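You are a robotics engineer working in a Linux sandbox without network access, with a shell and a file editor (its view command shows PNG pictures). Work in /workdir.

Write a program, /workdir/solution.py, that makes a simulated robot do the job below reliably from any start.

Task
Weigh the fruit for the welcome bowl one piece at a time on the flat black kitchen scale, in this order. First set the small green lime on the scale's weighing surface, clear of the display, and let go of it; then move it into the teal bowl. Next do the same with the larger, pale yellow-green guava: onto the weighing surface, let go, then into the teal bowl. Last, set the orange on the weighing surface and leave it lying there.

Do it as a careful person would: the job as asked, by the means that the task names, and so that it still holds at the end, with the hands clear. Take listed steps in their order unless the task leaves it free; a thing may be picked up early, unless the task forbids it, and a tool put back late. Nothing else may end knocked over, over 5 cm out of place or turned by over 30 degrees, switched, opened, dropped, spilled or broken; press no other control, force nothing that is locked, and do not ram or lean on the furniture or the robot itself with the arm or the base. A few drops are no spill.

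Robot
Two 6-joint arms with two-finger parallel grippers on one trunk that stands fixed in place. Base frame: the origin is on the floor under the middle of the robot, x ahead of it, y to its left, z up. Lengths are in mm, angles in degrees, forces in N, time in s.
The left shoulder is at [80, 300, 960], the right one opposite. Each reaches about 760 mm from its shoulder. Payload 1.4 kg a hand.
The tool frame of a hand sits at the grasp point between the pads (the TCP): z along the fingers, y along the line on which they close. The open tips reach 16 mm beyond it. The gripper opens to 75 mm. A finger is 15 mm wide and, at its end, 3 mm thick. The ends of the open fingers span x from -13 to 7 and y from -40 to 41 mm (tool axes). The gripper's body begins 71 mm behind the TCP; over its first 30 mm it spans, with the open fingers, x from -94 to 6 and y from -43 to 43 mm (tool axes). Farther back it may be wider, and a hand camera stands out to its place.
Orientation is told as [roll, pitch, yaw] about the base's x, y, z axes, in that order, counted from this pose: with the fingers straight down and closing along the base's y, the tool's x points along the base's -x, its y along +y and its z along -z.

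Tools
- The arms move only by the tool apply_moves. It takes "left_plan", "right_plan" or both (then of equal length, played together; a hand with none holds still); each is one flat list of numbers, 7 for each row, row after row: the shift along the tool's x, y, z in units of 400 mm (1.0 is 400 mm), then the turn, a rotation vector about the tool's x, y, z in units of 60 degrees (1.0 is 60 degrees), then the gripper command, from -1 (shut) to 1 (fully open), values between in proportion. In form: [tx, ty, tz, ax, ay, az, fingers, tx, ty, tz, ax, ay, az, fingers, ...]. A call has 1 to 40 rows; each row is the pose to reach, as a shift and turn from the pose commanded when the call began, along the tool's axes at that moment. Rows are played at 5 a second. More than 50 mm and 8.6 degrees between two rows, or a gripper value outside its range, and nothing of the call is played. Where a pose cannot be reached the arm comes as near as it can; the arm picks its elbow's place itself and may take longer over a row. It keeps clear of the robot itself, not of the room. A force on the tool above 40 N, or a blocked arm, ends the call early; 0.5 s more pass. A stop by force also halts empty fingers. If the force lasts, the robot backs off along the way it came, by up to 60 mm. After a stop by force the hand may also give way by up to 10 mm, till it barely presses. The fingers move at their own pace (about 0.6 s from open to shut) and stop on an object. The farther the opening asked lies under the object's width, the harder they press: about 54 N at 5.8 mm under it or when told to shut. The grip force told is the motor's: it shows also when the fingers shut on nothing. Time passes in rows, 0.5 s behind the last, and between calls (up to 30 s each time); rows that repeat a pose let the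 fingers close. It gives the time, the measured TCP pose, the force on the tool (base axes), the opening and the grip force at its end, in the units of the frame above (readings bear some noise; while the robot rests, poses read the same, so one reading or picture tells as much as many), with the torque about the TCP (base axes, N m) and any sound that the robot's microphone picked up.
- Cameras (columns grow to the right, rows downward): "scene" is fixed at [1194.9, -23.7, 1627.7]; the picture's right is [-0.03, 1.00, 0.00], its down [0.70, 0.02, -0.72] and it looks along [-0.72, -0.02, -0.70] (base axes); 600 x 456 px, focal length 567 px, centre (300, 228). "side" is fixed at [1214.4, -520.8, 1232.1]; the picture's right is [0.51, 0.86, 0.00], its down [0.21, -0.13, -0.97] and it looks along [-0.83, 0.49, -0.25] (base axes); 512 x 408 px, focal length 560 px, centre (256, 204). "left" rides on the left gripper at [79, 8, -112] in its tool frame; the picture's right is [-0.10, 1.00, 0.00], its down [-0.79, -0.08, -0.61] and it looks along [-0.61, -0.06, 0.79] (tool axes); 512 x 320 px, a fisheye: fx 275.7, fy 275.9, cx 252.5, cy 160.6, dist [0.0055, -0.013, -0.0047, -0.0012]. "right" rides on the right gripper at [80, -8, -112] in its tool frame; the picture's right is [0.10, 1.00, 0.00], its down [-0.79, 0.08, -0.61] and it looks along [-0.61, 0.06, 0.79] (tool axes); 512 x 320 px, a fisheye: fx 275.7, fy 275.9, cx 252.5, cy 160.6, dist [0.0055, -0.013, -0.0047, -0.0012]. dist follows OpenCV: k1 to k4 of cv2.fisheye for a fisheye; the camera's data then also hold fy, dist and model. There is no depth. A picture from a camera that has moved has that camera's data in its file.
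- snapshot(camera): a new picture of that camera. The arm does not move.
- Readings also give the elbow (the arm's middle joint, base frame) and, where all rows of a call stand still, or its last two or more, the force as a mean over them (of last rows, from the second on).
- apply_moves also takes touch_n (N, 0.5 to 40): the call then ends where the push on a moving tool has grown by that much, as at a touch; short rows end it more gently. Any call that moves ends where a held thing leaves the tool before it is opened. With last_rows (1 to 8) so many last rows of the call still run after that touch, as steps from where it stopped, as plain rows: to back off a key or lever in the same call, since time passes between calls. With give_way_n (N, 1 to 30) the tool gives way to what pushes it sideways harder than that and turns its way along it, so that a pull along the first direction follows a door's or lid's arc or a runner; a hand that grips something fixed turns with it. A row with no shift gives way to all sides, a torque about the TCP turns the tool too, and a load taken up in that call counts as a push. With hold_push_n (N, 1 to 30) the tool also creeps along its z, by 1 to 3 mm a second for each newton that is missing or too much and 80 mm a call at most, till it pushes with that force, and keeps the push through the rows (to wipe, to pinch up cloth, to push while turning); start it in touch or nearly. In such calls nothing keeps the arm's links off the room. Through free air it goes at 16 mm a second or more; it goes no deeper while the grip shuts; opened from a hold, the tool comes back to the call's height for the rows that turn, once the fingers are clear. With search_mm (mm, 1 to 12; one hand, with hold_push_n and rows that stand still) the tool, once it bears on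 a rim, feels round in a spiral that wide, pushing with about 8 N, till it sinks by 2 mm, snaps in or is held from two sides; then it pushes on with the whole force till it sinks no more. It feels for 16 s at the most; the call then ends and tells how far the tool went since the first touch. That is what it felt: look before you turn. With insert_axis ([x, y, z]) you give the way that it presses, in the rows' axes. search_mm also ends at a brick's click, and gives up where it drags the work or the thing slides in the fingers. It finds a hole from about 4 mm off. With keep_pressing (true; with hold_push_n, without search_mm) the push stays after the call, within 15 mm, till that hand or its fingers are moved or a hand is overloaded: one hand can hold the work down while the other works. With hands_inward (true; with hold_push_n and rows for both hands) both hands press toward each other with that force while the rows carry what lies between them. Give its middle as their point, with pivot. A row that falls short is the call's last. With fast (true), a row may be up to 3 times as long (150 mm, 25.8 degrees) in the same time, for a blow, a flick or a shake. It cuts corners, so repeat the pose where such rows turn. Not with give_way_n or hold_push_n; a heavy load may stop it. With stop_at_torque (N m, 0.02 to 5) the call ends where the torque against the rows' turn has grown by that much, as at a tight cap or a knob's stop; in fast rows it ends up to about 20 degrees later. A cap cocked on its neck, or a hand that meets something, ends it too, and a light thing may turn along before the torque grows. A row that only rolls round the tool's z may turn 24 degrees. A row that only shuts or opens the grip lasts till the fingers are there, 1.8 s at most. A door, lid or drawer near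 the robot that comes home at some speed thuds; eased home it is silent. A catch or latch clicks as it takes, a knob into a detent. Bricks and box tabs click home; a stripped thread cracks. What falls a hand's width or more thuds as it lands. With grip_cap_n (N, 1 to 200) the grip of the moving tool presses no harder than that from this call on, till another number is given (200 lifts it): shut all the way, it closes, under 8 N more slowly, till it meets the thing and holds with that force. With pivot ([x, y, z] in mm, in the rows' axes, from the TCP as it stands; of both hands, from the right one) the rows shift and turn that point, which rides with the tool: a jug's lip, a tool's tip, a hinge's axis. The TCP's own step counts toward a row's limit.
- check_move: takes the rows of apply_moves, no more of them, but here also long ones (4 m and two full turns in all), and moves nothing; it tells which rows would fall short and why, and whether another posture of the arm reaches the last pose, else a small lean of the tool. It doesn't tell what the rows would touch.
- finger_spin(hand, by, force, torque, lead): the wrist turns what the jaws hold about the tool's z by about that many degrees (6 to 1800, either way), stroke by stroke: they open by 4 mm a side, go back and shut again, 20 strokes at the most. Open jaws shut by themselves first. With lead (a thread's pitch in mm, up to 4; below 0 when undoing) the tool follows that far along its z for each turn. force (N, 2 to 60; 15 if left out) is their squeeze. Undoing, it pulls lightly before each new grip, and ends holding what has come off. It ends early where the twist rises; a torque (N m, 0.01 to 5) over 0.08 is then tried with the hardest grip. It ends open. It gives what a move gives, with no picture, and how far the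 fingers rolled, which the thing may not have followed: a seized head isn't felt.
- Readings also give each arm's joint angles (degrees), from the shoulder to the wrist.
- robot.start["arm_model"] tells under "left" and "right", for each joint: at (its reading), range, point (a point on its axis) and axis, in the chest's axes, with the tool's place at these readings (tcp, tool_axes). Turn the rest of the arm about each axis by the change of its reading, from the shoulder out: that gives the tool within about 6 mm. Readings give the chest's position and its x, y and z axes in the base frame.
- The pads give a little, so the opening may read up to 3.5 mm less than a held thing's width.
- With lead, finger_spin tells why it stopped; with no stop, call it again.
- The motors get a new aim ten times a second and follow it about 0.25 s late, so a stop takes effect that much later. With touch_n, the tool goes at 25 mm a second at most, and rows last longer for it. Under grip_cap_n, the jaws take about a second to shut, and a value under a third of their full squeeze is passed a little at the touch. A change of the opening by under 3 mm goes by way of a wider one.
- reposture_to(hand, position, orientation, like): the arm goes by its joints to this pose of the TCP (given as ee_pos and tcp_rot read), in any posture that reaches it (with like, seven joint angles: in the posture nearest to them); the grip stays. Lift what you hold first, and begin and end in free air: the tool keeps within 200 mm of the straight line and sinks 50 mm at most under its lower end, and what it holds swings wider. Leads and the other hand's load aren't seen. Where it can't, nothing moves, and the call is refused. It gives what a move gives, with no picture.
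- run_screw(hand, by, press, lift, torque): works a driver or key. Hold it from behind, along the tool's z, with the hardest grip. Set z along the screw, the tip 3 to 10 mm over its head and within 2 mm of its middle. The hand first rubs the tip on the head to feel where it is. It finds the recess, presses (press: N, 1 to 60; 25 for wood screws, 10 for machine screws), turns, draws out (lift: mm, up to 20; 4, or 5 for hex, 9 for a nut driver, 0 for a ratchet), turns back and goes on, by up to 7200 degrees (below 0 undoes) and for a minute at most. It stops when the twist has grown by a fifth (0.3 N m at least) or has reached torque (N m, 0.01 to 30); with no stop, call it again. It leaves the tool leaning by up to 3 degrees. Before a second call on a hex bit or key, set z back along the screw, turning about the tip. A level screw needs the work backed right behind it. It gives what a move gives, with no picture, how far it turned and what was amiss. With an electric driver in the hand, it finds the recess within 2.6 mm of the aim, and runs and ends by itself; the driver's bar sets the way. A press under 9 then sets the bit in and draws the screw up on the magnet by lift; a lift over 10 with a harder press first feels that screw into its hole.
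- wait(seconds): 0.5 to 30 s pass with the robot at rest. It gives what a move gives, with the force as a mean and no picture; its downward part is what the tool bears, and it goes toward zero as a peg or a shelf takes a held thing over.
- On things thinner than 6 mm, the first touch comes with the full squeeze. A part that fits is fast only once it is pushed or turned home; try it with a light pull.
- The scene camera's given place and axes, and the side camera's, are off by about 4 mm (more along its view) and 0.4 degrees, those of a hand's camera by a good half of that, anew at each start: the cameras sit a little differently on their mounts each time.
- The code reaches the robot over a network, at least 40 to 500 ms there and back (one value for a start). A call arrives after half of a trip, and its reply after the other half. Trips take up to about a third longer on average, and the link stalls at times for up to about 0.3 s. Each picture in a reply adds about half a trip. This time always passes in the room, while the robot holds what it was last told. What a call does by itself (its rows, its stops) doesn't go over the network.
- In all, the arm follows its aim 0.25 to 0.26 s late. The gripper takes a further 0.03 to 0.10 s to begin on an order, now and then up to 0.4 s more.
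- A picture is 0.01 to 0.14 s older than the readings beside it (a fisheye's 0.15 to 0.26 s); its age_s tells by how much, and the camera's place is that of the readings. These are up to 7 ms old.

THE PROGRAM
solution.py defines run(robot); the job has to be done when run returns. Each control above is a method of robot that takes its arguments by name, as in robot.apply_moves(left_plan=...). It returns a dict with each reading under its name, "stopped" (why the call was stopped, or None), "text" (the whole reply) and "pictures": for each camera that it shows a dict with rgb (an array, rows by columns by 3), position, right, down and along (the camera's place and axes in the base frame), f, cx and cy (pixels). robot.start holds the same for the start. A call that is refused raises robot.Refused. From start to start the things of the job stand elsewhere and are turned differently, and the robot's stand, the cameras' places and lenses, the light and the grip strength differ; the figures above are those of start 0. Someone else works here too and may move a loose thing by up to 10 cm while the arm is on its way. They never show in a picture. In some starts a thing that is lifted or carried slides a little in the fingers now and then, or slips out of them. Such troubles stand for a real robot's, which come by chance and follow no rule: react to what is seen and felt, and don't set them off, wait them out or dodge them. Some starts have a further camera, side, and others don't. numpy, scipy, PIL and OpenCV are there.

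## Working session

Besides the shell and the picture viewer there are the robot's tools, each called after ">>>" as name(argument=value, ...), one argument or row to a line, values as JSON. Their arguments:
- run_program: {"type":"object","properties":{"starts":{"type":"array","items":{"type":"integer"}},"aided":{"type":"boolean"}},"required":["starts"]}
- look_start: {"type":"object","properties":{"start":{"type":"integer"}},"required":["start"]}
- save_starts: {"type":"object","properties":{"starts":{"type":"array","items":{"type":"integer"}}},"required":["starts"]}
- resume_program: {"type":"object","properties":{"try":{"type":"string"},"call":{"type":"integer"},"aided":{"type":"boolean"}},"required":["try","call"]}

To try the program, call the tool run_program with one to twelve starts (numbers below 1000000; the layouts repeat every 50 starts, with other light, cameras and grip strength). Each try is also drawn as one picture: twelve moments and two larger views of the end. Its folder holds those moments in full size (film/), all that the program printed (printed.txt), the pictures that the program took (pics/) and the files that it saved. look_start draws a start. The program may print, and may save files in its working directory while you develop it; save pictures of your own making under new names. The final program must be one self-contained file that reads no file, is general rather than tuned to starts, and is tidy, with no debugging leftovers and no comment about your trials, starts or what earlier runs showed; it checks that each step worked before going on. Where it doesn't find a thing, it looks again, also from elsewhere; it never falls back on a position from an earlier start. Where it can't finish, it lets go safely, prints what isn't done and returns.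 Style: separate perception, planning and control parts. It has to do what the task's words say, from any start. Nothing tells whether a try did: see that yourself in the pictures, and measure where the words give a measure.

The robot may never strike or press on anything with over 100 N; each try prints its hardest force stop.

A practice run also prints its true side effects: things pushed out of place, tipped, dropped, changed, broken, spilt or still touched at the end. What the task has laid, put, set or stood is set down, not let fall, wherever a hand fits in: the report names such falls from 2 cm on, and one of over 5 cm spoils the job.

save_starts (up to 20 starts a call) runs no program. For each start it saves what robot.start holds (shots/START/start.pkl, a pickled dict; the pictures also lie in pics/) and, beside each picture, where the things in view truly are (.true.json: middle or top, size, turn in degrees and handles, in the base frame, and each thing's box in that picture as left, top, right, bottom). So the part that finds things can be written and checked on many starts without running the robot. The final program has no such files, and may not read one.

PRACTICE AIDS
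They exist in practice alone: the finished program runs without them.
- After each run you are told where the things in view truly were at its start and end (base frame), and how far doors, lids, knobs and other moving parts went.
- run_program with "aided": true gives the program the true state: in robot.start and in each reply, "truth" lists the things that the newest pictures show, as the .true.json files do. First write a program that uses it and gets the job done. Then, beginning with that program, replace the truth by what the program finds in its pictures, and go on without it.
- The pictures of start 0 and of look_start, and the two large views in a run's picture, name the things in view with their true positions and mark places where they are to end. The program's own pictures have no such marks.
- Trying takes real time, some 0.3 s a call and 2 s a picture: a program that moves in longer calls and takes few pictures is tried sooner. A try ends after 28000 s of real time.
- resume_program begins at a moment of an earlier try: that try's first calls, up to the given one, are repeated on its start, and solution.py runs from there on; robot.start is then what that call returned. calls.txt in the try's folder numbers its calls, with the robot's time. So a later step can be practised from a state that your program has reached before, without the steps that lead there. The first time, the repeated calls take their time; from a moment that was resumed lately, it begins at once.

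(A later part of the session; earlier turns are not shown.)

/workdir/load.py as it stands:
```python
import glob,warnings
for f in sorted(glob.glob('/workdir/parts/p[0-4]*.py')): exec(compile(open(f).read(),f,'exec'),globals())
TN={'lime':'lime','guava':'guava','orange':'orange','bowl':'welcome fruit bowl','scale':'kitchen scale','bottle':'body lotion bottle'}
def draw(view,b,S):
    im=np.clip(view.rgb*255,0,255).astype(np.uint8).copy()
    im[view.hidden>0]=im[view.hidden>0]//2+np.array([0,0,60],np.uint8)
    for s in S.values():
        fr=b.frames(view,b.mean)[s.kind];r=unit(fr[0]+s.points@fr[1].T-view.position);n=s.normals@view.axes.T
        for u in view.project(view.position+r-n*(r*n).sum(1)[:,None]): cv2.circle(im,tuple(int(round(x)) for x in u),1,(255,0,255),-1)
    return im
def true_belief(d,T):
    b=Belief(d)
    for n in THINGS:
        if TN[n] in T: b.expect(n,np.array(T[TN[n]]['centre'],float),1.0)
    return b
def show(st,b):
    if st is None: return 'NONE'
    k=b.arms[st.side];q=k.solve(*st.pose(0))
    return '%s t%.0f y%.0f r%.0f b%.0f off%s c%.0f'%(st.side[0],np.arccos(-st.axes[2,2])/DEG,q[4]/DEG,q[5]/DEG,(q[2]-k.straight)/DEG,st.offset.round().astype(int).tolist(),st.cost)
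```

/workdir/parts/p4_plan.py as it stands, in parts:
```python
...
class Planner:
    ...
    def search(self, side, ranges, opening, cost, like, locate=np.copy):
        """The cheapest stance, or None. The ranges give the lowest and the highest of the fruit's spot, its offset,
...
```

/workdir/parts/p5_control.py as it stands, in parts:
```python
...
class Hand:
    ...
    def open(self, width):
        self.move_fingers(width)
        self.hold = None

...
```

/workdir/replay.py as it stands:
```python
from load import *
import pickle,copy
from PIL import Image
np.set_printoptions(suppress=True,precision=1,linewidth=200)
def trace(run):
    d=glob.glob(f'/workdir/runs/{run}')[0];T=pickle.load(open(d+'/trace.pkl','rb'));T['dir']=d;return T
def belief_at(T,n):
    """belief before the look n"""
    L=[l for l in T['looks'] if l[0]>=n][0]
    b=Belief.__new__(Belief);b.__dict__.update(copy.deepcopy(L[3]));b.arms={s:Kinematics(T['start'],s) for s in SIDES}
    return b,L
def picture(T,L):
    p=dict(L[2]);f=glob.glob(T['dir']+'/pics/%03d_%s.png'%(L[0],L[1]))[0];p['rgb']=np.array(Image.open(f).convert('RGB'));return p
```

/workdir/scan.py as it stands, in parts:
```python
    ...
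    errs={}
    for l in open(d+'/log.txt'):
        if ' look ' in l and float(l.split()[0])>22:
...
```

>>> run_program(
  starts=[5028,500032,900034,150,301,456,1007,2005,3013,7022,8027,60009],
  aided=true,
)

```text
start 5028: the program ran to its end; ended at 264 s after 123 calls; force stops 0; side effects: none; picture: runs/018_start5028/film.png
truly, at the start (base frame, mm): lime middle [525.0, 154.0, 893.0], turned -6.0 degrees; kitchen scale pan top [500.0, -35.0, 893.0], turned 180.0 degrees; welcome fruit bowl middle [747.0, -21.0, 906.0], turned -53.0 degrees; guava middle [687.0, -255.0, 904.0], turned -124.0 degrees; orange middle [482.0, -271.0, 909.0], turned 18.0 degrees; kitchen scale tare button middle [445.0, 69.0, 894.0], slid to -0.0 (shut 0.0, open 2.0); body lotion bottle middle [620.0, 230.0, 930.0], turned 75.0 degrees; kitchen scale middle [500.0, -17.0, 884.0], turned 180.0 degrees; rose wine bottle middle [648.0, -472.0, 1036.0], turned 122.0 degrees; gift basket middle [700.0, 403.0, 897.0], turned 94.0 degrees; coffee bag middle [620.0, 613.0, 937.0], turned 75.0 degrees
truly, at the end (base frame, mm): lime middle [786.0, -8.0, 900.0], turned -48.0 degrees; kitchen scale pan top [500.0, -35.0, 893.0], turned -180.0 degrees; welcome fruit bowl middle [747.0, -21.0, 906.0], turned -53.0 degrees; guava middle [717.0, 3.0, 908.0], turned 170.0 degrees; orange middle [504.0, -34.0, 927.0], turned 46.0 degrees; kitchen scale tare button middle [445.0, 69.0, 894.0], slid to -0.0 (shut 0.0, open 2.0); body lotion bottle middle [620.0, 230.0, 930.0], turned 75.0 degrees; kitchen scale middle [500.0, -17.0, 884.0], turned -180.0 degrees; rose wine bottle middle [648.0, -472.0, 1036.0], turned 122.0 degrees; gift basket middle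 [700.0, 403.0, 897.0], turned 94.0 degrees; coffee bag middle [620.0, 613.0, 937.0], turned 75.0 degrees
truly, parts that move: kitchen scale tare button slides from 0 (shut) to 2 (open) mm: -0 at the start, -0 to -0 on the way, -0 at the end; gadget top drawer slides from 0 (shut) to 425 (open) mm: 0 at the start, 0 to 0 on the way, 0 at the end; bottle drawer slides from 0 (shut) to 425 (open) mm: 0 at the start, 0 to 0 on the way, 0 at the end
Done: the lime and the guava are weighed and in the bowl, and the orange lies on the scale.
robot time 262 s, real 741 s, cpu 51 s, calls 123

start 500032: the program ran to its end; ended at 230 s after 121 calls; force stops 0; side effects: none; picture: runs/018_start500032/film.png
truly, at the start (base frame, mm): lime middle [554.0, 269.0, 893.0], turned 53.0 degrees; kitchen scale pan top [545.0, 12.0, 893.0], turned 180.0 degrees; welcome fruit bowl middle [745.0, 30.0, 906.0], turned -10.0 degrees; guava middle [620.0, -261.0, 904.0], turned 25.0 degrees; orange middle [455.0, -167.0, 909.0], turned 142.0 degrees; kitchen scale tare button middle [490.0, 116.0, 894.0], slid to -0.0 (shut 0.0, open 2.0); body lotion bottle middle [620.0, 230.0, 930.0], turned 75.0 degrees; kitchen scale middle [545.0, 30.0, 884.0], turned 180.0 degrees; rose wine bottle middle [648.0, -472.0, 1036.0], turned 122.0 degrees
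truly, at the end (base frame, mm): lime middle [773.0, -10.0, 903.0], turned -10.0 degrees; kitchen scale pan top [545.0, 12.0, 893.0], turned -180.0 degrees; welcome fruit bowl middle [745.0, 30.0, 906.0], turned -10.0 degrees; guava middle [743.0, 67.0, 910.0], turned -12.0 degrees; orange middle [551.0, 17.0, 927.0], turned 156.0 degrees; kitchen scale tare button middle [490.0, 116.0, 894.0], slid to -0.0 (shut 0.0, open 2.0); body lotion bottle middle [620.0, 230.0, 930.0], turned 75.0 degrees; kitchen scale middle [545.0, 30.0, 884.0], turned -180.0 degrees; rose wine bottle middle [648.0, -472.0, 1036.0], turned 122.0 degrees
truly, parts that move: kitchen scale tare button slides from 0 (shut) to 2 (open) mm: -0 at the start, -0 to -0 on the way, -0 at the end; bowl drawer slides from 0 (shut) to 425 (open) mm: 0 at the start, 0 to 0 on the way, 0 at the end; gadget top drawer slides from 0 (shut) to 425 (open) mm: 0 at the start, 0 to 0 on the way, 0 at the end
Done: the lime and the guava are weighed and in the bowl, and the orange lies on the scale.
robot time 230 s, real 701 s, cpu 52 s, calls 121

start 900034: the program ran to its end; ended at 273 s after 139 calls; force stops 0; side effects: lime was let fall 3 cm into its place; picture: runs/018_start900034/film.png
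truly, at the start (base frame, mm): lime middle [544.0, 196.0, 893.0], turned 156.0 degrees; kitchen scale pan top [500.0, -31.0, 893.0], turned 180.0 degrees; welcome fruit bowl middle [738.0, 37.0, 906.0], turned -155.0 degrees; guava middle [697.0, -175.0, 904.0], turned 22.0 degrees; orange middle [511.0, -226.0, 909.0], turned -122.0 degrees; kitchen scale tare button middle [445.0, 73.0, 894.0], slid to -0.0 (shut 0.0, open 2.0); body lotion bottle middle [620.0, 230.0, 930.0], turned 75.0 degrees; kitchen scale middle [500.0, -13.0, 884.0], turned 180.0 degrees; rose wine bottle middle [648.0, -472.0, 1036.0], turned 122.0 degrees; gift basket middle [700.0, 407.0, 897.0], turned 94.0 degrees; coffee bag middle [620.0, 617.0, 937.0], turned 75.0 degrees
truly, at the end (base frame, mm): lime middle [731.0, 76.0, 902.0], turned -164.0 degrees; kitchen scale pan top [500.0, -31.0, 893.0], turned -180.0 degrees; welcome fruit bowl middle [738.0, 37.0, 906.0], turned -155.0 degrees; guava middle [753.0, 0.0, 910.0], turned 60.0 degrees; orange middle [506.0, -28.0, 927.0], turned -97.0 degrees; kitchen scale tare button middle [445.0, 73.0, 894.0], slid to -0.0 (shut 0.0, open 2.0); body lotion bottle middle [620.0, 230.0, 930.0], turned 75.0 degrees; kitchen scale middle [500.0, -13.0, 884.0], turned -180.0 degrees; rose wine bottle middle [648.0, -472.0, 1036.0], turned 122.0 degrees; gift basket middle [700.0, 407.0, 897.0], turned 94.0 degrees
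truly, parts that move: kitchen scale tare button slides from 0 (shut) to 2 (open) mm: -0 at the start, -0 to -0 on the way, -0 at the end; gadget top drawer slides from 0 (shut) to 425 (open) mm: 0 at the start, 0 to 0 on the way, 0 at the end; bowl drawer slides from 0 (shut) to 425 (open) mm: 0 at the start, 0 to 0 on the way, 0 at the end; bottle drawer slides from 0 (shut) to 425 (open) mm: 0 at the start, 0 to 0 on the way, 0 at the end
setback at 81 s: stopped in row 3 (left hand): the held thing left the tool; the commanded pose is now the 
Done: the lime and the guava are weighed and in the bowl, and the orange lies on the scale.
robot time 272 s, real 816 s, cpu 65 s, calls 139

start 150: the program ran to its end; ended at 262 s after 139 calls; force stops 0; side effects: gift guava broken; picture: runs/018_start150/film.png
truly, at the start (base frame, mm): lime middle [522.0, 175.0, 893.0], turned 92.0 degrees; kitchen scale pan top [500.0, -9.0, 893.0], turned 180.0 degrees; welcome fruit bowl middle [716.0, 14.0, 906.0], turned 173.0 degrees; guava middle [596.0, -195.0, 904.0], turned -155.0 degrees; orange middle [484.0, -252.0, 909.0], turned -139.0 degrees; kitchen scale tare button middle [445.0, 95.0, 894.0], slid to -0.0 (shut 0.0, open 2.0); body lotion bottle middle [620.0, 180.0, 930.0], turned 75.0 degrees; kitchen scale middle [500.0, 9.0, 884.0], turned 180.0 degrees; gift basket middle [700.0, 429.0, 897.0], turned 94.0 degrees; rose wine bottle middle [648.0, -522.0, 1036.0], turned 122.0 degrees
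truly, at the end (base frame, mm): lime middle [756.0, -13.0, 903.0], turned 23.0 degrees; kitchen scale pan top [500.0, -9.0, 893.0], turned -180.0 degrees; welcome fruit bowl middle [716.0, 14.0, 906.0], turned 173.0 degrees; guava middle [703.0, 3.0, 906.0], turned -79.0 degrees; orange middle [502.0, -10.0, 927.0], turned -111.0 degrees; kitchen scale tare button middle [445.0, 95.0, 894.0], slid to -0.0 (shut 0.0, open 2.0); body lotion bottle middle [620.0, 180.0, 930.0], turned 75.0 degrees; kitchen scale middle [500.0, 9.0, 884.0], turned -180.0 degrees; rose wine bottle middle [648.0, -522.0, 1036.0], turned 122.0 degrees; gift basket middle [700.0, 429.0, 897.0], turned 94.0 degrees
truly, parts that move: kitchen scale tare button slides from 0 (shut) to 2 (open) mm: -0 at the start, -0 to -0 on the way, -0 at the end; bowl drawer slides from 0 (shut) to 425 (open) mm: 0 at the start, 0 to 0 on the way, 0 at the end; gadget top drawer slides from 0 (shut) to 425 (open) mm: 0 at the start, 0 to 0 on the way, 0 at the end
setback at 122 s: stopped in row 3 (right hand): the held thing left the tool; the commanded pose is now the
Done: the lime and the guava are weighed and in the bowl, and the orange lies on the scale.
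robot time 261 s, real 828 s, cpu 66 s, calls 139

start 301: the program ran to its end; ended at 287 s after 120 calls; force stops 0; side effects: none; picture: runs/018_start301/film.png
truly, at the start (base frame, mm): lime middle [516.0, 208.0, 893.0], turned -33.0 degrees; kitchen scale pan top [470.0, 12.0, 893.0], turned 180.0 degrees; welcome fruit bowl middle [719.0, 70.0, 906.0], turned -83.0 degrees; guava middle [632.0, -227.0, 904.0], turned 28.0 degrees; orange middle [483.0, -142.0, 909.0], turned 110.0 degrees; kitchen scale tare button middle [415.0, 116.0, 894.0], slid to -0.0 (shut 0.0, open 2.0); kitchen scale middle [470.0, 30.0, 884.0], turned 180.0 degrees; body lotion bottle middle [620.0, 230.0, 930.0], turned 75.0 degrees; gift basket middle [670.0, 450.0, 897.0], turned 94.0 degrees; rose wine bottle middle [648.0, -472.0, 1036.0], turned 122.0 degrees
truly, at the end (base frame, mm): lime middle [723.0, 25.0, 903.0], turned 179.0 degrees; kitchen scale pan top [470.0, 12.0, 893.0], turned -180.0 degrees; welcome fruit bowl middle [719.0, 70.0, 906.0], turned -83.0 degrees; guava middle [720.0, 107.0, 908.0], turned 30.0 degrees; orange middle [472.0, 12.0, 927.0], turned 126.0 degrees; kitchen scale tare button middle [415.0, 116.0, 894.0], slid to -0.0 (shut 0.0, open 2.0); body lotion bottle middle [620.0, 230.0, 930.0], turned 75.0 degrees; kitchen scale middle [470.0, 30.0, 884.0], turned -180.0 degrees; rose wine bottle middle [648.0, -472.0, 1036.0], turned 122.0 degrees; gift basket middle [670.0, 450.0, 897.0], turned 94.0 degrees
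truly, parts that move: kitchen scale tare button slides from 0 (shut) to 2 (open) mm: -0 at the start, -0 to -0 on the way, -0 at the end; gadget top drawer slides from 0 (shut) to 425 (open) mm: 0 at the start, 0 to 0 on the way, 0 at the end; bowl drawer slides from 0 (shut) to 425 (open) mm: 0 at the start, 0 to 0 on the way, 0 at the end
Done: the lime and the guava are weighed and in the bowl, and the orange lies on the scale.
robot time 284 s, real 867 s, cpu 60 s, calls 120

start 456: the program ran to its end; ended at 235 s after 124 calls; force stops 0; side effects: none; picture: runs/018_start456/film.png
truly, at the start (base frame, mm): lime middle [511.0, 172.0, 893.0], turned -118.0 degrees; kitchen scale pan top [532.0, -38.0, 893.0], turned 180.0 degrees; welcome fruit bowl middle [732.0, -20.0, 906.0], turned -10.0 degrees; guava middle [610.0, -317.0, 904.0], turned -14.0 degrees; orange middle [690.0, -215.0, 909.0], turned -132.0 degrees; kitchen scale tare button middle [477.0, 66.0, 894.0], slid to -0.0 (shut 0.0, open 2.0); body lotion bottle middle [620.0, 180.0, 930.0], turned 75.0 degrees; kitchen scale middle [532.0, -20.0, 884.0], turned 180.0 degrees; rose wine bottle middle [648.0, -522.0, 1036.0], turned 122.0 degrees; gift basket middle [732.0, 400.0, 897.0], turned 94.0 degrees
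truly, at the end (base frame, mm): lime middle [765.0, -49.0, 900.0], turned -91.0 degrees; kitchen scale pan top [532.0, -38.0, 893.0], turned -180.0 degrees; welcome fruit bowl middle [732.0, -20.0, 906.0], turned -9.0 degrees; guava middle [715.0, -9.0, 908.0], turned -58.0 degrees; orange middle [537.0, -32.0, 927.0], turned -109.0 degrees; kitchen scale tare button middle [477.0, 66.0, 894.0], slid to -0.0 (shut 0.0, open 2.0); body lotion bottle middle [620.0, 180.0, 930.0], turned 75.0 degrees; kitchen scale middle [532.0, -20.0, 884.0], turned -180.0 degrees; rose wine bottle middle [648.0, -522.0, 1036.0], turned 122.0 degrees
truly, parts that move: kitchen scale tare button slides from 0 (shut) to 2 (open) mm: -0 at the start, -0 to -0 on the way, -0 at the end; bowl drawer slides from 0 (shut) to 425 (open) mm: 0 at the start, 0 to 0 on the way, 0 at the end; gadget top drawer slides from 0 (shut) to 425 (open) mm: 0 at the start, 0 to 0 on the way, 0 at the end
Done: the lime and the guava are weighed and in the bowl, and the orange lies on the scale.
robot time 234 s, real 733 s, cpu 48 s, calls 124

start 1007: the program ran to its end; ended at 416 s after 206 calls; force stops 0; side effects: none; picture: runs/018_start1007/film.png
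truly, at the start (base frame, mm): lime middle [478.0, 280.0, 893.0], turned -86.0 degrees; kitchen scale pan top [542.0, 12.0, 893.0], turned 180.0 degrees; welcome fruit bowl middle [742.0, 30.0, 906.0], turned -10.0 degrees; guava middle [828.0, -212.0, 904.0], turned -31.0 degrees; orange middle [444.0, -169.0, 909.0], turned 64.0 degrees; kitchen scale tare button middle [487.0, 116.0, 894.0], slid to -0.0 (shut 0.0, open 2.0); body lotion bottle middle [620.0, 230.0, 930.0], turned 75.0 degrees; kitchen scale middle [542.0, 30.0, 884.0], turned 180.0 degrees; rose wine bottle middle [648.0, -472.0, 1036.0], turned 122.0 degrees
truly, at the end (base frame, mm): lime middle [776.0, -2.0, 901.0], turned -126.0 degrees; kitchen scale pan top [542.0, 12.0, 893.0], turned -180.0 degrees; welcome fruit bowl middle [742.0, 30.0, 906.0], turned -10.0 degrees; guava middle [731.0, 19.0, 908.0], turned -11.0 degrees; orange middle [541.0, 16.0, 927.0], turned 76.0 degrees; kitchen scale tare button middle [487.0, 116.0, 894.0], slid to -0.0 (shut 0.0, open 2.0); body lotion bottle middle [620.0, 230.0, 930.0], turned 75.0 degrees; kitchen scale middle [542.0, 30.0, 884.0], turned -180.0 degrees; rose wine bottle middle [648.0, -472.0, 1036.0], turned 122.0 degrees
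truly, parts that move: kitchen scale tare button slides from 0 (shut) to 2 (open) mm: -0 at the start, -0 to -0 on the way, -0 at the end; bowl drawer slides from 0 (shut) to 425 (open) mm: 0 at the start, 0 to 0 on the way, 0 at the end; gadget top drawer slides from 0 (shut) to 425 (open) mm: 0 at the start, 0 to 0 on the way, 0 at the end
roll at 108 s
roll at 135 s
roll at 162 s
roll at 180 s
roll at 206 s
setback at 245 s: stopped in row 3 (right hand): the held thing left the tool; the commanded pose is now the
roll at 249 s
Done: the lime and the guava are weighed and in the bowl, and the orange lies on the scale.
robot time 415 s, real 1199 s, cpu 85 s, calls 206

start 2005: the program ran to its end; ended at 306 s after 128 calls; force stops 0; side effects: none; picture: runs/018_start2005/film.png
truly, at the start (base frame, mm): lime middle [431.0, 179.0, 893.0], turned -177.0 degrees; kitchen scale pan top [531.0, -88.0, 893.0], turned 180.0 degrees; welcome fruit bowl middle [749.0, -18.0, 906.0], turned 89.0 degrees; guava middle [706.0, -360.0, 904.0], turned 65.0 degrees; orange middle [514.0, -269.0, 909.0], turned 156.0 degrees; kitchen scale middle [531.0, -70.0, 884.0], turned 180.0 degrees; kitchen scale tare button middle [476.0, 16.0, 894.0], slid to -0.0 (shut 0.0, open 2.0); body lotion bottle middle [620.0, 130.0, 930.0], turned 75.0 degrees; gift basket middle [731.0, 350.0, 897.0], turned 94.0 degrees; coffee bag middle [651.0, 560.0, 937.0], turned 75.0 degrees; bowl drawer middle [665.0, 412.0, 640.0], slid to 0.0 (shut 0.0, open 425.0)
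truly, at the end (base frame, mm): lime middle [773.0, -45.0, 900.0], turned -111.0 degrees; kitchen scale pan top [531.0, -88.0, 893.0], turned -180.0 degrees; welcome fruit bowl middle [749.0, -18.0, 906.0], turned 89.0 degrees; guava middle [726.0, 13.0, 909.0], turned -166.0 degrees; orange middle [533.0, -87.0, 927.0], turned 175.0 degrees; kitchen scale middle [531.0, -70.0, 884.0], turned -180.0 degrees; kitchen scale tare button middle [476.0, 16.0, 894.0], slid to -0.0 (shut 0.0, open 2.0); body lotion bottle middle [620.0, 130.0, 930.0], turned 75.0 degrees; rose wine bottle middle [648.0, -572.0, 1036.0], turned 122.0 degrees; coffee bag middle [651.0, 560.0, 937.0], turned 75.0 degrees; gift basket middle [731.0, 350.0, 897.0], turned 94.0 degrees
truly, parts that move: kitchen scale tare button slides from 0 (shut) to 2 (open) mm: -0 at the start, -0 to -0 on the way, -0 at the end; bowl drawer slides from 0 (shut) to 425 (open) mm: 0 at the start, 0 to 0 on the way, 0 at the end; gadget top drawer slides from 0 (shut) to 425 (open) mm: 0 at the start, 0 to 0 on the way, 0 at the end
setback at 100 s: the lime isn't before the hand
Done: the lime and the guava are weighed and in the bowl, and the orange lies on the scale.
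robot time 304 s, real 798 s, cpu 57 s, calls 128

start 3013: the program ran to its end; ended at 233 s after 126 calls; force stops 0; side effects: none; picture: runs/018_start3013/film.png
truly, at the start (base frame, mm): lime middle [439.0, 228.0, 893.0], turned 113.0 degrees; kitchen scale pan top [500.0, -82.0, 893.0], turned 180.0 degrees; welcome fruit bowl middle [742.0, -43.0, 906.0], turned -60.0 degrees; guava middle [717.0, -286.0, 904.0], turned 114.0 degrees; orange middle [537.0, -268.0, 909.0], turned 76.0 degrees; kitchen scale middle [500.0, -64.0, 884.0], turned 180.0 degrees; kitchen scale tare button middle [445.0, 22.0, 894.0], slid to -0.0 (shut 0.0, open 2.0); body lotion bottle middle [620.0, 180.0, 930.0], turned 75.0 degrees; gift basket middle [700.0, 356.0, 897.0], turned 94.0 degrees; coffee bag middle [620.0, 566.0, 937.0], turned 75.0 degrees; rose wine bottle middle [648.0, -522.0, 1036.0], turned 122.0 degrees
truly, at the end (base frame, mm): lime middle [755.0, -70.0, 899.0], turned 108.0 degrees; kitchen scale pan top [500.0, -82.0, 893.0], turned -180.0 degrees; welcome fruit bowl middle [742.0, -43.0, 906.0], turned -60.0 degrees; guava middle [759.0, -7.0, 910.0], turned 162.0 degrees; orange middle [501.0, -82.0, 927.0], turned 93.0 degrees; kitchen scale middle [500.0, -64.0, 884.0], turned -180.0 degrees; kitchen scale tare button middle [445.0, 22.0, 894.0], slid to -0.0 (shut 0.0, open 2.0); body lotion bottle middle [620.0, 180.0, 930.0], turned 75.0 degrees; rose wine bottle middle [648.0, -522.0, 1036.0], turned 122.0 degrees; gift basket middle [700.0, 356.0, 897.0], turned 94.0 degrees; coffee bag middle [620.0, 566.0, 937.0], turned 75.0 degrees
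truly, parts that move: kitchen scale tare button slides from 0 (shut) to 2 (open) mm: -0 at the start, -0 to -0 on the way, -0 at the end; bowl drawer slides from 0 (shut) to 425 (open) mm: 0 at the start, 0 to 0 on the way, 0 at the end; gadget top drawer slides from 0 (shut) to 425 (open) mm: 0 at the start, 0 to 0 on the way, 0 at the end; bottle drawer slides from 0 (shut) to 425 (open) mm: 0 at the start, 0 to 0 on the way, 0 at the end
Done: the lime and the guava are weighed and in the bowl, and the orange lies on the scale.
robot time 231 s, real 767 s, cpu 59 s, calls 126

start 7022: the program ran to its end; ended at 410 s after 197 calls; force stops 0; side effects: none; picture: runs/018_start7022/film.png
truly, at the start (base frame, mm): lime middle [451.0, 195.0, 893.0], turned -63.0 degrees; kitchen scale pan top [530.0, -88.0, 893.0], turned 180.0 degrees; welcome fruit bowl middle [732.0, -44.0, 906.0], turned 89.0 degrees; guava middle [814.0, -234.0, 904.0], turned 77.0 degrees; orange middle [592.0, -295.0, 909.0], turned -107.0 degrees; kitchen scale middle [530.0, -70.0, 884.0], turned 180.0 degrees; kitchen scale tare button middle [475.0, 16.0, 894.0], slid to -0.0 (shut 0.0, open 2.0); body lotion bottle middle [620.0, 130.0, 930.0], turned 75.0 degrees; gift basket middle [730.0, 350.0, 897.0], turned 94.0 degrees; coffee bag middle [650.0, 560.0, 937.0], turned 75.0 degrees; bowl drawer middle [665.0, 412.0, 640.0], slid to 0.0 (shut 0.0, open 425.0); rose wine bottle middle [648.0, -572.0, 1036.0], turned 122.0 degrees
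truly, at the end (base frame, mm): lime middle [759.0, -38.0, 902.0], turned -81.0 degrees; kitchen scale pan top [530.0, -88.0, 893.0], turned -180.0 degrees; welcome fruit bowl middle [732.0, -44.0, 906.0], turned 89.0 degrees; guava middle [714.0, -65.0, 909.0], turned 143.0 degrees; orange middle [532.0, -88.0, 927.0], turned -88.0 degrees; kitchen scale middle [530.0, -70.0, 884.0], turned -180.0 degrees; kitchen scale tare button middle [475.0, 16.0, 894.0], slid to -0.0 (shut 0.0, open 2.0); body lotion bottle middle [620.0, 130.0, 930.0], turned 75.0 degrees; coffee bag middle [650.0, 560.0, 937.0], turned 75.0 degrees; rose wine bottle middle [648.0, -572.0, 1036.0], turned 122.0 degrees; gift basket middle [730.0, 350.0, 897.0], turned 94.0 degrees
truly, parts that move: kitchen scale tare button slides from 0 (shut) to 2 (open) mm: -0 at the start, -0 to -0 on the way, -0 at the end; bowl drawer slides from 0 (shut) to 425 (open) mm: 0 at the start, 0 to 0 on the way, 0 at the end; gadget top drawer slides from 0 (shut) to 425 (open) mm: 0 at the start, 0 to 0 on the way, 0 at the end; bottle drawer slides from 0 (shut) to 425 (open) mm: 0 at the start, 0 to 0 on the way, 0 at the end
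aside at 121 s
roll at 163 s
roll at 188 s
roll at 208 s
roll at 228 s
roll at 255 s
Done: the lime and the guava are weighed and in the bowl, and the orange lies on the scale.
robot time 408 s, real 1179 s, cpu 83 s, calls 197

start 8027: the program ran to its end; ended at 399 s after 194 calls; force stops 0; side effects: none; picture: runs/018_start8027/film.png
truly, at the start (base frame, mm): lime middle [555.0, 116.0, 893.0], turned 2.0 degrees; kitchen scale pan top [500.0, -140.0, 893.0], turned 180.0 degrees; welcome fruit bowl middle [717.0, -140.0, 906.0], turned -173.0 degrees; guava middle [808.0, -313.0, 904.0], turned -104.0 degrees; orange middle [653.0, -365.0, 909.0], turned -31.0 degrees; kitchen scale middle [500.0, -122.0, 884.0], turned 180.0 degrees; kitchen scale tare button middle [445.0, -36.0, 894.0], slid to -0.0 (shut 0.0, open 2.0); body lotion bottle middle [620.0, 130.0, 930.0], turned 75.0 degrees; coffee bag middle [620.0, 508.0, 937.0], turned 75.0 degrees; gift basket middle [700.0, 298.0, 897.0], turned 94.0 degrees; bowl drawer middle [665.0, 412.0, 640.0], slid to 0.0 (shut 0.0, open 425.0)
truly, at the end (base frame, mm): lime middle [730.0, -136.0, 899.0], turned -55.0 degrees; kitchen scale pan top [500.0, -140.0, 893.0], turned -180.0 degrees; welcome fruit bowl middle [717.0, -140.0, 906.0], turned -173.0 degrees; guava middle [684.0, -156.0, 908.0], turned -85.0 degrees; orange middle [499.0, -140.0, 927.0], turned -9.0 degrees; kitchen scale middle [500.0, -122.0, 884.0], turned -180.0 degrees; kitchen scale tare button middle [445.0, -36.0, 894.0], slid to -0.0 (shut 0.0, open 2.0); body lotion bottle middle [620.0, 130.0, 930.0], turned 75.0 degrees; coffee bag middle [620.0, 508.0, 937.0], turned 75.0 degrees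; gift basket middle [700.0, 298.0, 897.0], turned 94.0 degrees; rose wine bottle middle [648.0, -572.0, 1036.0], turned 122.0 degrees
truly, parts that move: kitchen scale tare button slides from 0 (shut) to 2 (open) mm: -0 at the start, -0 to -0 on the way, -0 at the end; bowl drawer slides from 0 (shut) to 425 (open) mm: 0 at the start, 0 to 0 on the way, 0 at the end; gadget top drawer slides from 0 (shut) to 425 (open) mm: 0 at the start, 0 to 0 on the way, 0 at the end; bottle drawer slides from 0 (shut) to 425 (open) mm: 0 at the start, 0 to 0 on the way, 0 at the end
aside at 112 s
roll at 154 s
roll at 184 s
setback at 224 s: stopped in row 3 (right hand): the held thing left the tool; the commanded pose is now the
roll at 228 s
setback at 309 s: stopped in row 3 (right hand): the held thing left the tool; the commanded pose is now the
Done: the lime and the guava are weighed and in the bowl, and the orange lies on the scale.
robot time 398 s, real 1074 s, cpu 87 s, calls 194

start 60009: the program ran to its end; ended at 372 s after 181 calls; force stops 0; side effects: none; picture: runs/018_start60009/film.png
truly, at the start (base frame, mm): lime middle [481.0, 346.0, 893.0], turned 152.0 degrees; kitchen scale pan top [536.0, 12.0, 893.0], turned 180.0 degrees; welcome fruit bowl middle [736.0, 30.0, 906.0], turned -10.0 degrees; guava middle [805.0, -192.0, 904.0], turned 55.0 degrees; orange middle [454.0, -233.0, 909.0], turned 17.0 degrees; kitchen scale tare button middle [481.0, 116.0, 894.0], slid to -0.0 (shut 0.0, open 2.0); body lotion bottle middle [620.0, 230.0, 930.0], turned 75.0 degrees; kitchen scale middle [536.0, 30.0, 884.0], turned 180.0 degrees; rose wine bottle middle [648.0, -472.0, 1036.0], turned 122.0 degrees
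truly, at the end (base frame, mm): lime middle [770.0, 60.0, 901.0], turned 83.0 degrees; kitchen scale pan top [536.0, 12.0, 893.0], turned -180.0 degrees; welcome fruit bowl middle [736.0, 30.0, 906.0], turned -10.0 degrees; guava middle [767.0, 4.0, 908.0], turned -93.0 degrees; orange middle [540.0, 19.0, 927.0], turned 42.0 degrees; kitchen scale tare button middle [481.0, 116.0, 894.0], slid to -0.0 (shut 0.0, open 2.0); body lotion bottle middle [620.0, 230.0, 930.0], turned 75.0 degrees; kitchen scale middle [536.0, 30.0, 884.0], turned -180.0 degrees; rose wine bottle middle [648.0, -472.0, 1036.0], turned 122.0 degrees
truly, parts that move: kitchen scale tare button slides from 0 (shut) to 2 (open) mm: -0 at the start, -0 to -0 on the way, -0 at the end; bowl drawer slides from 0 (shut) to 425 (open) mm: 0 at the start, 0 to 0 on the way, 0 at the end; gadget top drawer slides from 0 (shut) to 425 (open) mm: 0 at the start, 0 to 0 on the way, 0 at the end; bottle drawer slides from 0 (shut) to 425 (open) mm: 0 at the start, 0 to 0 on the way, 0 at the end
setback at 80 s: the lime has moved
aside at 138 s
roll at 179 s
roll at 202 s
Done: the lime and the guava are weighed and in the bowl, and the orange lies on the scale.
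robot time 370 s, real 1035 s, cpu 74 s, calls 181
```

```bash
cd /workdir && python - <<'E'
from replay import *
import re
for run in ('900034','150','1007','8027'):
    T=trace('018_start'+run);L=[re.sub(' +',' ',l.rstrip()) for l in open(T['dir']+'/log.txt')]
    for i,l in enumerate(L):
        if 'SETBACK' in l:
            n=int(re.search(r'#(\d+)',L[i-1]).group(1));print('=====',run)
            for x in L[i-7:i+8]: print(re.sub(r' (bottle|scale|bowl)\*?\[[^]]*\]','',x)[:150])
            print([(m[0],len(m[2]),m[6],m[7]) for m in T['moves'] if n-8<=m[0]<=n+3])
E
python scan.py 018
```

```text
===== 900034
 71.9 STANCE left at [502.9 -32.4 912. ] tilt49 yaw2 roll2 bend76 off[-0.3 0. 3.9] way[-0.6 0.5 0.7] c1
 75.3 #37 moved 58 miss [-1.6 0.7 -0.3] lag [-0. -0.6 0.5 0.6 0.4 0.3] w64.8
 75.3 #37 reached, miss [ 1.4 -0.5 -1. ] F [-6.5, 4.8, -0.9] w 64.8
 75.3 #38 look left lime*[1,0,1] guava*[1,0,0] orange*[1,0,1]
 78.3 #39 moved 43 miss [-0.5 -0.2 -0.7] lag [ 0.1 -0.8 0.7 0.5 0.6 0.2] w64.8
 78.3 #39 reached, miss [ 0.6 -0.5 0.3] F [-4.9, 3.1, 0.6] w 64.8
 81.1 #40 text: stopped in row 3 (left hand): the held thing left the tool; the commanded pose is now the measured one
 81.1 SETBACK stopped in row 3 (left hand): the held thing left the tool; the commanded pose is now the measured one
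 81.1 == recover
 82.6 #41 open 56.8
 84.8 #42 moved 56 miss [ 0.6 -0.9 2. ] lag [ 0. 0.9 -0. -0.2 0. -0. ] w56.8
 84.8 find lime scale bowl
 84.8 #43 look scene lime*[-2,-1,1] guava*[1,0,0] orange*[1,0,1]
 84.8 == pick lime bowl
 84.8 stance right at [503.1 -32.4 912.1] tilt46 yaw-1 roll-1 bend84 off[-0.2 0. 3.6] way[-0.6 -0.4 0.7] c3
[(35, 5, 58.4, 0.0), (37, 8, 64.8, 0.0), (39, 7, 64.8, 0.0), (41, 3, 56.8, 0.0), (42, 8, 56.8, 0.0)]
===== 150
 113.8 #59 look right lime[-1,-2,1] guava*[0,-3,0] orange[-1,-3,1]
 116.5 #60 moved 6 miss [ 0. -0.6 3.9] lag [ 0.3 0.9 -0.3 0.4 0.3 -0.1] w74.6
 116.5 #60 reached, miss [-1.7 -0.4 -3.6] F [6.2, 1.8, 1.7] w 74.6
 116.5 #61 look right lime[-1,-2,1] guava*[-1,-3,0] orange[-1,-3,1]
 119.0 #62 moved 40 miss [-1. 2.4 -2.6] lag [ 0.1 -1.2 0.9 -0.2 0.2 0.2] w74.6
 119.0 #62 reached, miss [1.9 2.4 2. ] F [-2.0, 0.1, 0.6] w 74.6
 122.2 #63 text: stopped in row 3 (right hand): the held thing left the tool; the commanded pose is now the measured one
 122.2 SETBACK stopped in row 3 (right hand): the held thing left the tool; the commanded pose is now the measured one
 122.2 == recover
 123.6 #64 open 68.9
 125.8 #65 moved 57 miss [3.1 1.1 5.6] lag [-0.1 1.3 -0.2 -0.2 -0. 0. ] w68.9
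 125.8 find guava scale bowl
 125.8 #66 look scene lime*[-1,-2,1] guava*[-1,-2,0] orange[-1,-3,1]
 125.8 == pick guava scale
 125.8 stance right at [ 595.4 -197.9 904.4] tilt27 yaw3 roll11 bend38 off[-3.2 0. 0.4] way[-0.4 -0. 0.9] c0
[(55, 13, 74.6, 0.1), (57, 8, 74.6, 0.0), (58, 3, 74.6, 0.1), (60, 3, 74.6, 0.1), (62, 6, 74.6, 0.2), (64, 3, 68.9, 0.0), (65, 8, 68.9, 0.1)]
===== 1007
 235.0 STANCE right at [ 769.7 -226.9 903.8] tilt60 yaw-5 roll-31 bend22 off[-1.3 0. 7.7] way[-0.8 -0.2 0.5] c24
 239.1 #116 moved 56 miss [-0.3 2.4 1.2] lag [-0.3 -0.8 0.5 -0.2 -0.6 0. ] w75.0
 239.1 #116 reached, miss [-2.1 1.6 -0.4] F [-7.5, -1.2, -0.2] w 75.0
 239.1 #117 look right lime[-1,-3,-3] guava*[-5,-1,1] orange[0,0,1]
 242.1 #118 moved 44 miss [-0.9 -0.2 -0.5] lag [-0.4 -0.5 -0.2 0.1 -0.6 -0.1] w75.0
 242.1 #118 reached, miss [ 0.8 0.4 -0.6] F [-8.6, -1.0, -0.2] w 75.0
 245.2 #119 text: stopped in row 3 (right hand): the held thing left the tool; the commanded pose is now the measured one
 245.2 SETBACK stopped in row 3 (right hand): the held thing left the tool; the commanded pose is now the measured one
 245.2 == recover
 246.7 #120 open 69.0
 249.0 #121 moved 54 miss [-1.8 0.1 0.8] lag [-0. 1.4 0.1 -0.5 -0. -0. ] w69.0
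 249.0 find guava scale bowl
 249.0 #122 look scene lime*[-1,-3,-3] guava*[0,-1,1] orange*[0,0,1]
 249.0 == pick guava scale
 249.0 == roll guava
[(114, 14, 0.5, 0.1), (116, 8, 75.0, 0.0), (118, 7, 75.0, 0.0), (120, 3, 69.0, 0.0), (121, 8, 69.0, 0.0)]
===== 8027
 216.5 #101 moved 57 miss [ 1.4 -1. 4.2] lag [-0.1 -0.8 0.8 -0.8 -0.1 0.3] w74.9
 217.8 #102 moved 5 miss [0.6 0.4 2.9] lag [ 0.1 -0.5 0.5 -0.4 0.5 0.3] w74.9
 217.8 #102 reached, miss [-2.6 -1.1 -0.9] F [-1.1, 0.7, 1.2] w 74.9
 217.8 #103 look right lime[5,0,1] guava*[5,-3,2] orange[6,-1,1]
 221.0 #104 moved 43 miss [0.8 0.3 0.9] lag [-0.2 -0.9 0.6 -0.3 -0.5 -0.4] w74.9
 221.0 #104 reached, miss [-1.1 -0.4 0.3] F [-6.5, -0.3, -0.3] w 74.9
 224.3 #105 text: stopped in row 3 (right hand): the held thing left the tool; the commanded pose is now the measured one
 224.3 SETBACK stopped in row 3 (right hand): the held thing left the tool; the commanded pose is now the measured one
 224.3 == recover
 225.8 #106 open 69.3
 228.2 #107 moved 54 miss [-0.2 0.1 0.4] lag [-0. 1.4 0.1 -0.4 0. -0. ] w69.3
 228.2 find guava scale bowl
 228.2 #108 look scene lime*[5,-1,1] guava*[5,-1,2] orange*[6,-1,1]
 228.2 == pick guava scale
 228.2 == roll guava
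[(99, 25, 0.0, 0.1), (101, 8, 74.9, 0.1), (102, 3, 74.9, 0.1), (104, 7, 74.9, 0.0), (106, 3, 69.3, 0.0), (107, 8, 69.3, 0.0)]
===== 8027
 299.8 STANCE right at [ 502.9 -134.3 921.3] tilt22 yaw-0 roll1 bend59 off[-2.2 0. 1.4] way[-0.4 -0.1 0.9] c0
 303.1 #143 moved 54 miss [-0.5 1.2 1.3] lag [ 0.2 -0.7 -0.4 0.4 0.7 0.3] w74.1
 303.1 #143 reached, miss [-0.4 1.3 -1.2] F [-0.3, -0.1, 1.9] w 74.1
 303.1 #144 look right lime[5,0,1] guava*[5,-2,1] orange[6,-2,1]
 306.1 #145 moved 43 miss [-0.3 -0.7 0.8] lag [ 0.1 -0.3 -0.8 0.6 0.6 0.2] w74.1
 306.1 #145 reached, miss [ 0.2 -0.6 -1. ] F [-0.7, 0.4, 1.9] w 74.1
 308.6 #146 text: stopped in row 3 (right hand): the held thing left the tool; the commanded pose is now the measured one
 308.6 SETBACK stopped in row 3 (right hand): the held thing left the tool; the commanded pose is now the measured one
 308.6 == recover
 310.1 #147 open 69.0
 312.5 #148 moved 58 miss [0.9 0.5 1. ] lag [ 0. 0.7 0.3 -0.5 -0. -0.1] w69.0
 312.5 find guava scale bowl
 312.5 #149 look scene lime*[6,0,1] guava*[5,-3,1] orange*[6,-2,1]
 312.5 == pick guava bowl
 312.5 stance right at [ 502.7 -134.2 921.1] tilt26 yaw0 roll-3 bend66 off[-1.4 0. 1.5] way[-0.4 -0.2 0.9] c0
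[(141, 8, 74.1, 0.0), (143, 8, 74.1, 0.0), (145, 7, 74.1, 0.2), (147, 3, 69.0, 0.0), (148, 8, 69.0, 0.0)]
018_start1007 True sc3 bo2 gu5 or3 bo2 li5 | #56 bottle [42,-80,0] #77 guava [-15,-4,0] #89 guava [-20,-5,-2] #111 guava [-18,-4,1] #115 te bar [-29,24,8] #117 te bar [29,-24,-8] #138 te bar [-29,24,8] #140 te bar [29,-24,-8] #162 bottle [-42,80,0] B#53 lime [32,-33] B#89 guava [-19,-4] B#100 guava [-19,-1] B#102 guava [18,0] B#111 guava [-19,-1] B#132 guava [-20,-2] B#134 guava [15,0] | 
018_start150 True sc4 bo5 gu5 or4 bo3 li4 | #56 bottle [42,-80,0] #59 te bar [22,-22,8] #66 te bar [-22,22,-8] #71 te bar [22,-22,8] #93 bottle [-42,80,0] #113 bottle [42,-80,0] #138 bottle [-42,80,0] B#53 lime [38,-24] B#110 guava [-12,-11] | 
018_start2005 True sc4 bo3 li4 or4 bo3 gu3 | #67 bottle [42,-80,0] #69 te bar [20,-14,8] #102 lime [15,0,0] #127 bottle [-42,80,0] B#64 lime [8,-25] B#103 lime [16,0] B#103 guava [-22,30] | 
018_start301 True sc7 bo6 li7 or9 gu10 bo6 | #56 bottle [42,-80,0] #77 bottle [-42,80,0] #93 lime [8,-11,1] B#53 lime [-3,-36] B#94 lime [8,-15] B#95 guava [0,33] | 
018_start3013 True sc9 bo7 gu40 or8 bo7 li9 | #60 bottle [42,-80,0] #62 te bar [48,-40,0] #98 lime [22,-2,0] #105 te bar [-91,86,0] #125 bottle [-42,80,0] B#57 lime [-9,-24] B#99 guava [15,34] B#100 lime [21,-3] B#125 guava [35,13] B#126 guava [-36,-14] | 
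018_start456 True sc5 bo3 li3 or4 bo3 gu6 | #59 bottle [42,-80,0] #97 lime [16,0,0] #123 bottle [-42,80,0] B#57 lime [16,-29] B#98 lime [14,-5] B#98 guava [-15,10] | 
018_start500032 True sc3 bo2 or3 bo2 li5 gu4 | #56 bottle [42,-80,0] #79 bottle [-42,80,0] B#53 lime [25,-36] B#95 guava [-2,42] | 
018_start5028 True sc4 bo5 li7 or5 gu6 bo6 | #56 bottle [42,-80,0] #56 te bar [91,-86,0] #88 bottle [-42,80,0] #88 te bar [-91,86,0] #95 lime [14,4,0] #98 bottle [42,-80,0] #122 bottle [-42,80,0] B#54 lime [24,7] B#96 guava [-29,24] | 
018_start60009 True sc2 bo3 gu3 or3 bo2 li17 | #71 bottle [42,-80,0] #91 te bar [89,-78,0] #98 guava [-15,-3,0] #109 guava [-21,-3,-2] #113 te bar [-20,14,-8] #115 te bar [20,-14,8] #136 bottle [-42,80,0] #155 bottle [42,-80,0] #155 te bar [-111,100,-8] #159 te bar [22,-22,8] #180 bottle [-42,80,0] B#42 lime [16,-14] B#47 lime [-17,13] B#49 lime [19,6] B#67 lime [31,24] B#98 guava [-19,-3] B#109 guava [-19,-2] B#152 guava [30,-26] | 
018_start7022 True sc4 bo13 li21 gu6 or6 bo4 | #58 bottle [42,-80,0] #61 te bar [22,-22,8] #67 te bar [-22,22,-8] #78 te bar [111,-100,8] #80 bottle [-42,80,0] #85 guava [-3,-17,0] #85 te bar [-20,14,-8] #85 bottle [42,-80,0] #89 te bar [20,-14,8] #96 guava [-8,5,0] #107 guava [-21,-6,-2] #107 te bar [-20,14,-8] #111 te bar [20,-14,8] #118 te bar [-20,14,-8] #122 te bar [20,-14,8] #129 guava [-21,-1,1] #129 te bar [-20,14,-8] #133 te bar [-48,40,0] #136 te bar [48,-40,0] #170 lime [37,22,0] #177 te bar [-91,86,0] #196 bottle [-42,80,0] B#41 bowl [-11,9] B#55 lime [-10,-19] B#85 guava [-19,-4] B#87 guava [17,-11] B#96 guava [-20,-2] B#107 guava [-20,-2] B#118 guava [-19,-1] B#120 guava [17,2] B#129 guava [-20,-1] B#171 lime [34,19] B#171 guava [-18,-22] B#174 lime [-14,-1] B#184 lime [13,1] | 
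018_start8027 True sc5 bo5 li6 gu7 bo5 or6 | #57 bottle [42,-80,0] #57 te bar [43,-46,0] #59 te bar [48,-40,0] #65 te bar [-91,86,0] #76 te bar [140,-124,0] #85 guava [-15,1,0] #85 te bar [-29,24,8] #91 te bar [29,-24,-8] #96 guava [-22,2,-2] #96 te bar [-29,24,8] #100 te bar [-20,14,-8] #108 te bar [20,-14,8] #118 guava [-18,2,0] #122 te bar [-20,14,-8] #160 bottle [-42,80,0] #160 te bar [-91,86,0] #167 lime [26,17,0] #171 bottle [42,-80,0] #193 bottle [-42,80,0] B#54 lime [-12,-11] B#85 guava [-16,2] B#96 guava [-19,3] B#118 guava [-21,0] B#168 lime [26,16] B#168 guava [-32,-15] | 
018_start900034 True sc2 bo3 gu4 or3 bo2 li13 | #70 bottle [42,-80,0] #74 te bar [-21,24,8] #95 bottle [-42,80,0] #112 lime [8,3,0] #116 bottle [42,-80,0] #118 te bar [-22,22,-8] #138 bottle [-42,80,0] B#51 lime [14,3] B#67 lime [-15,34] B#113 guava [14,-38] | 
```

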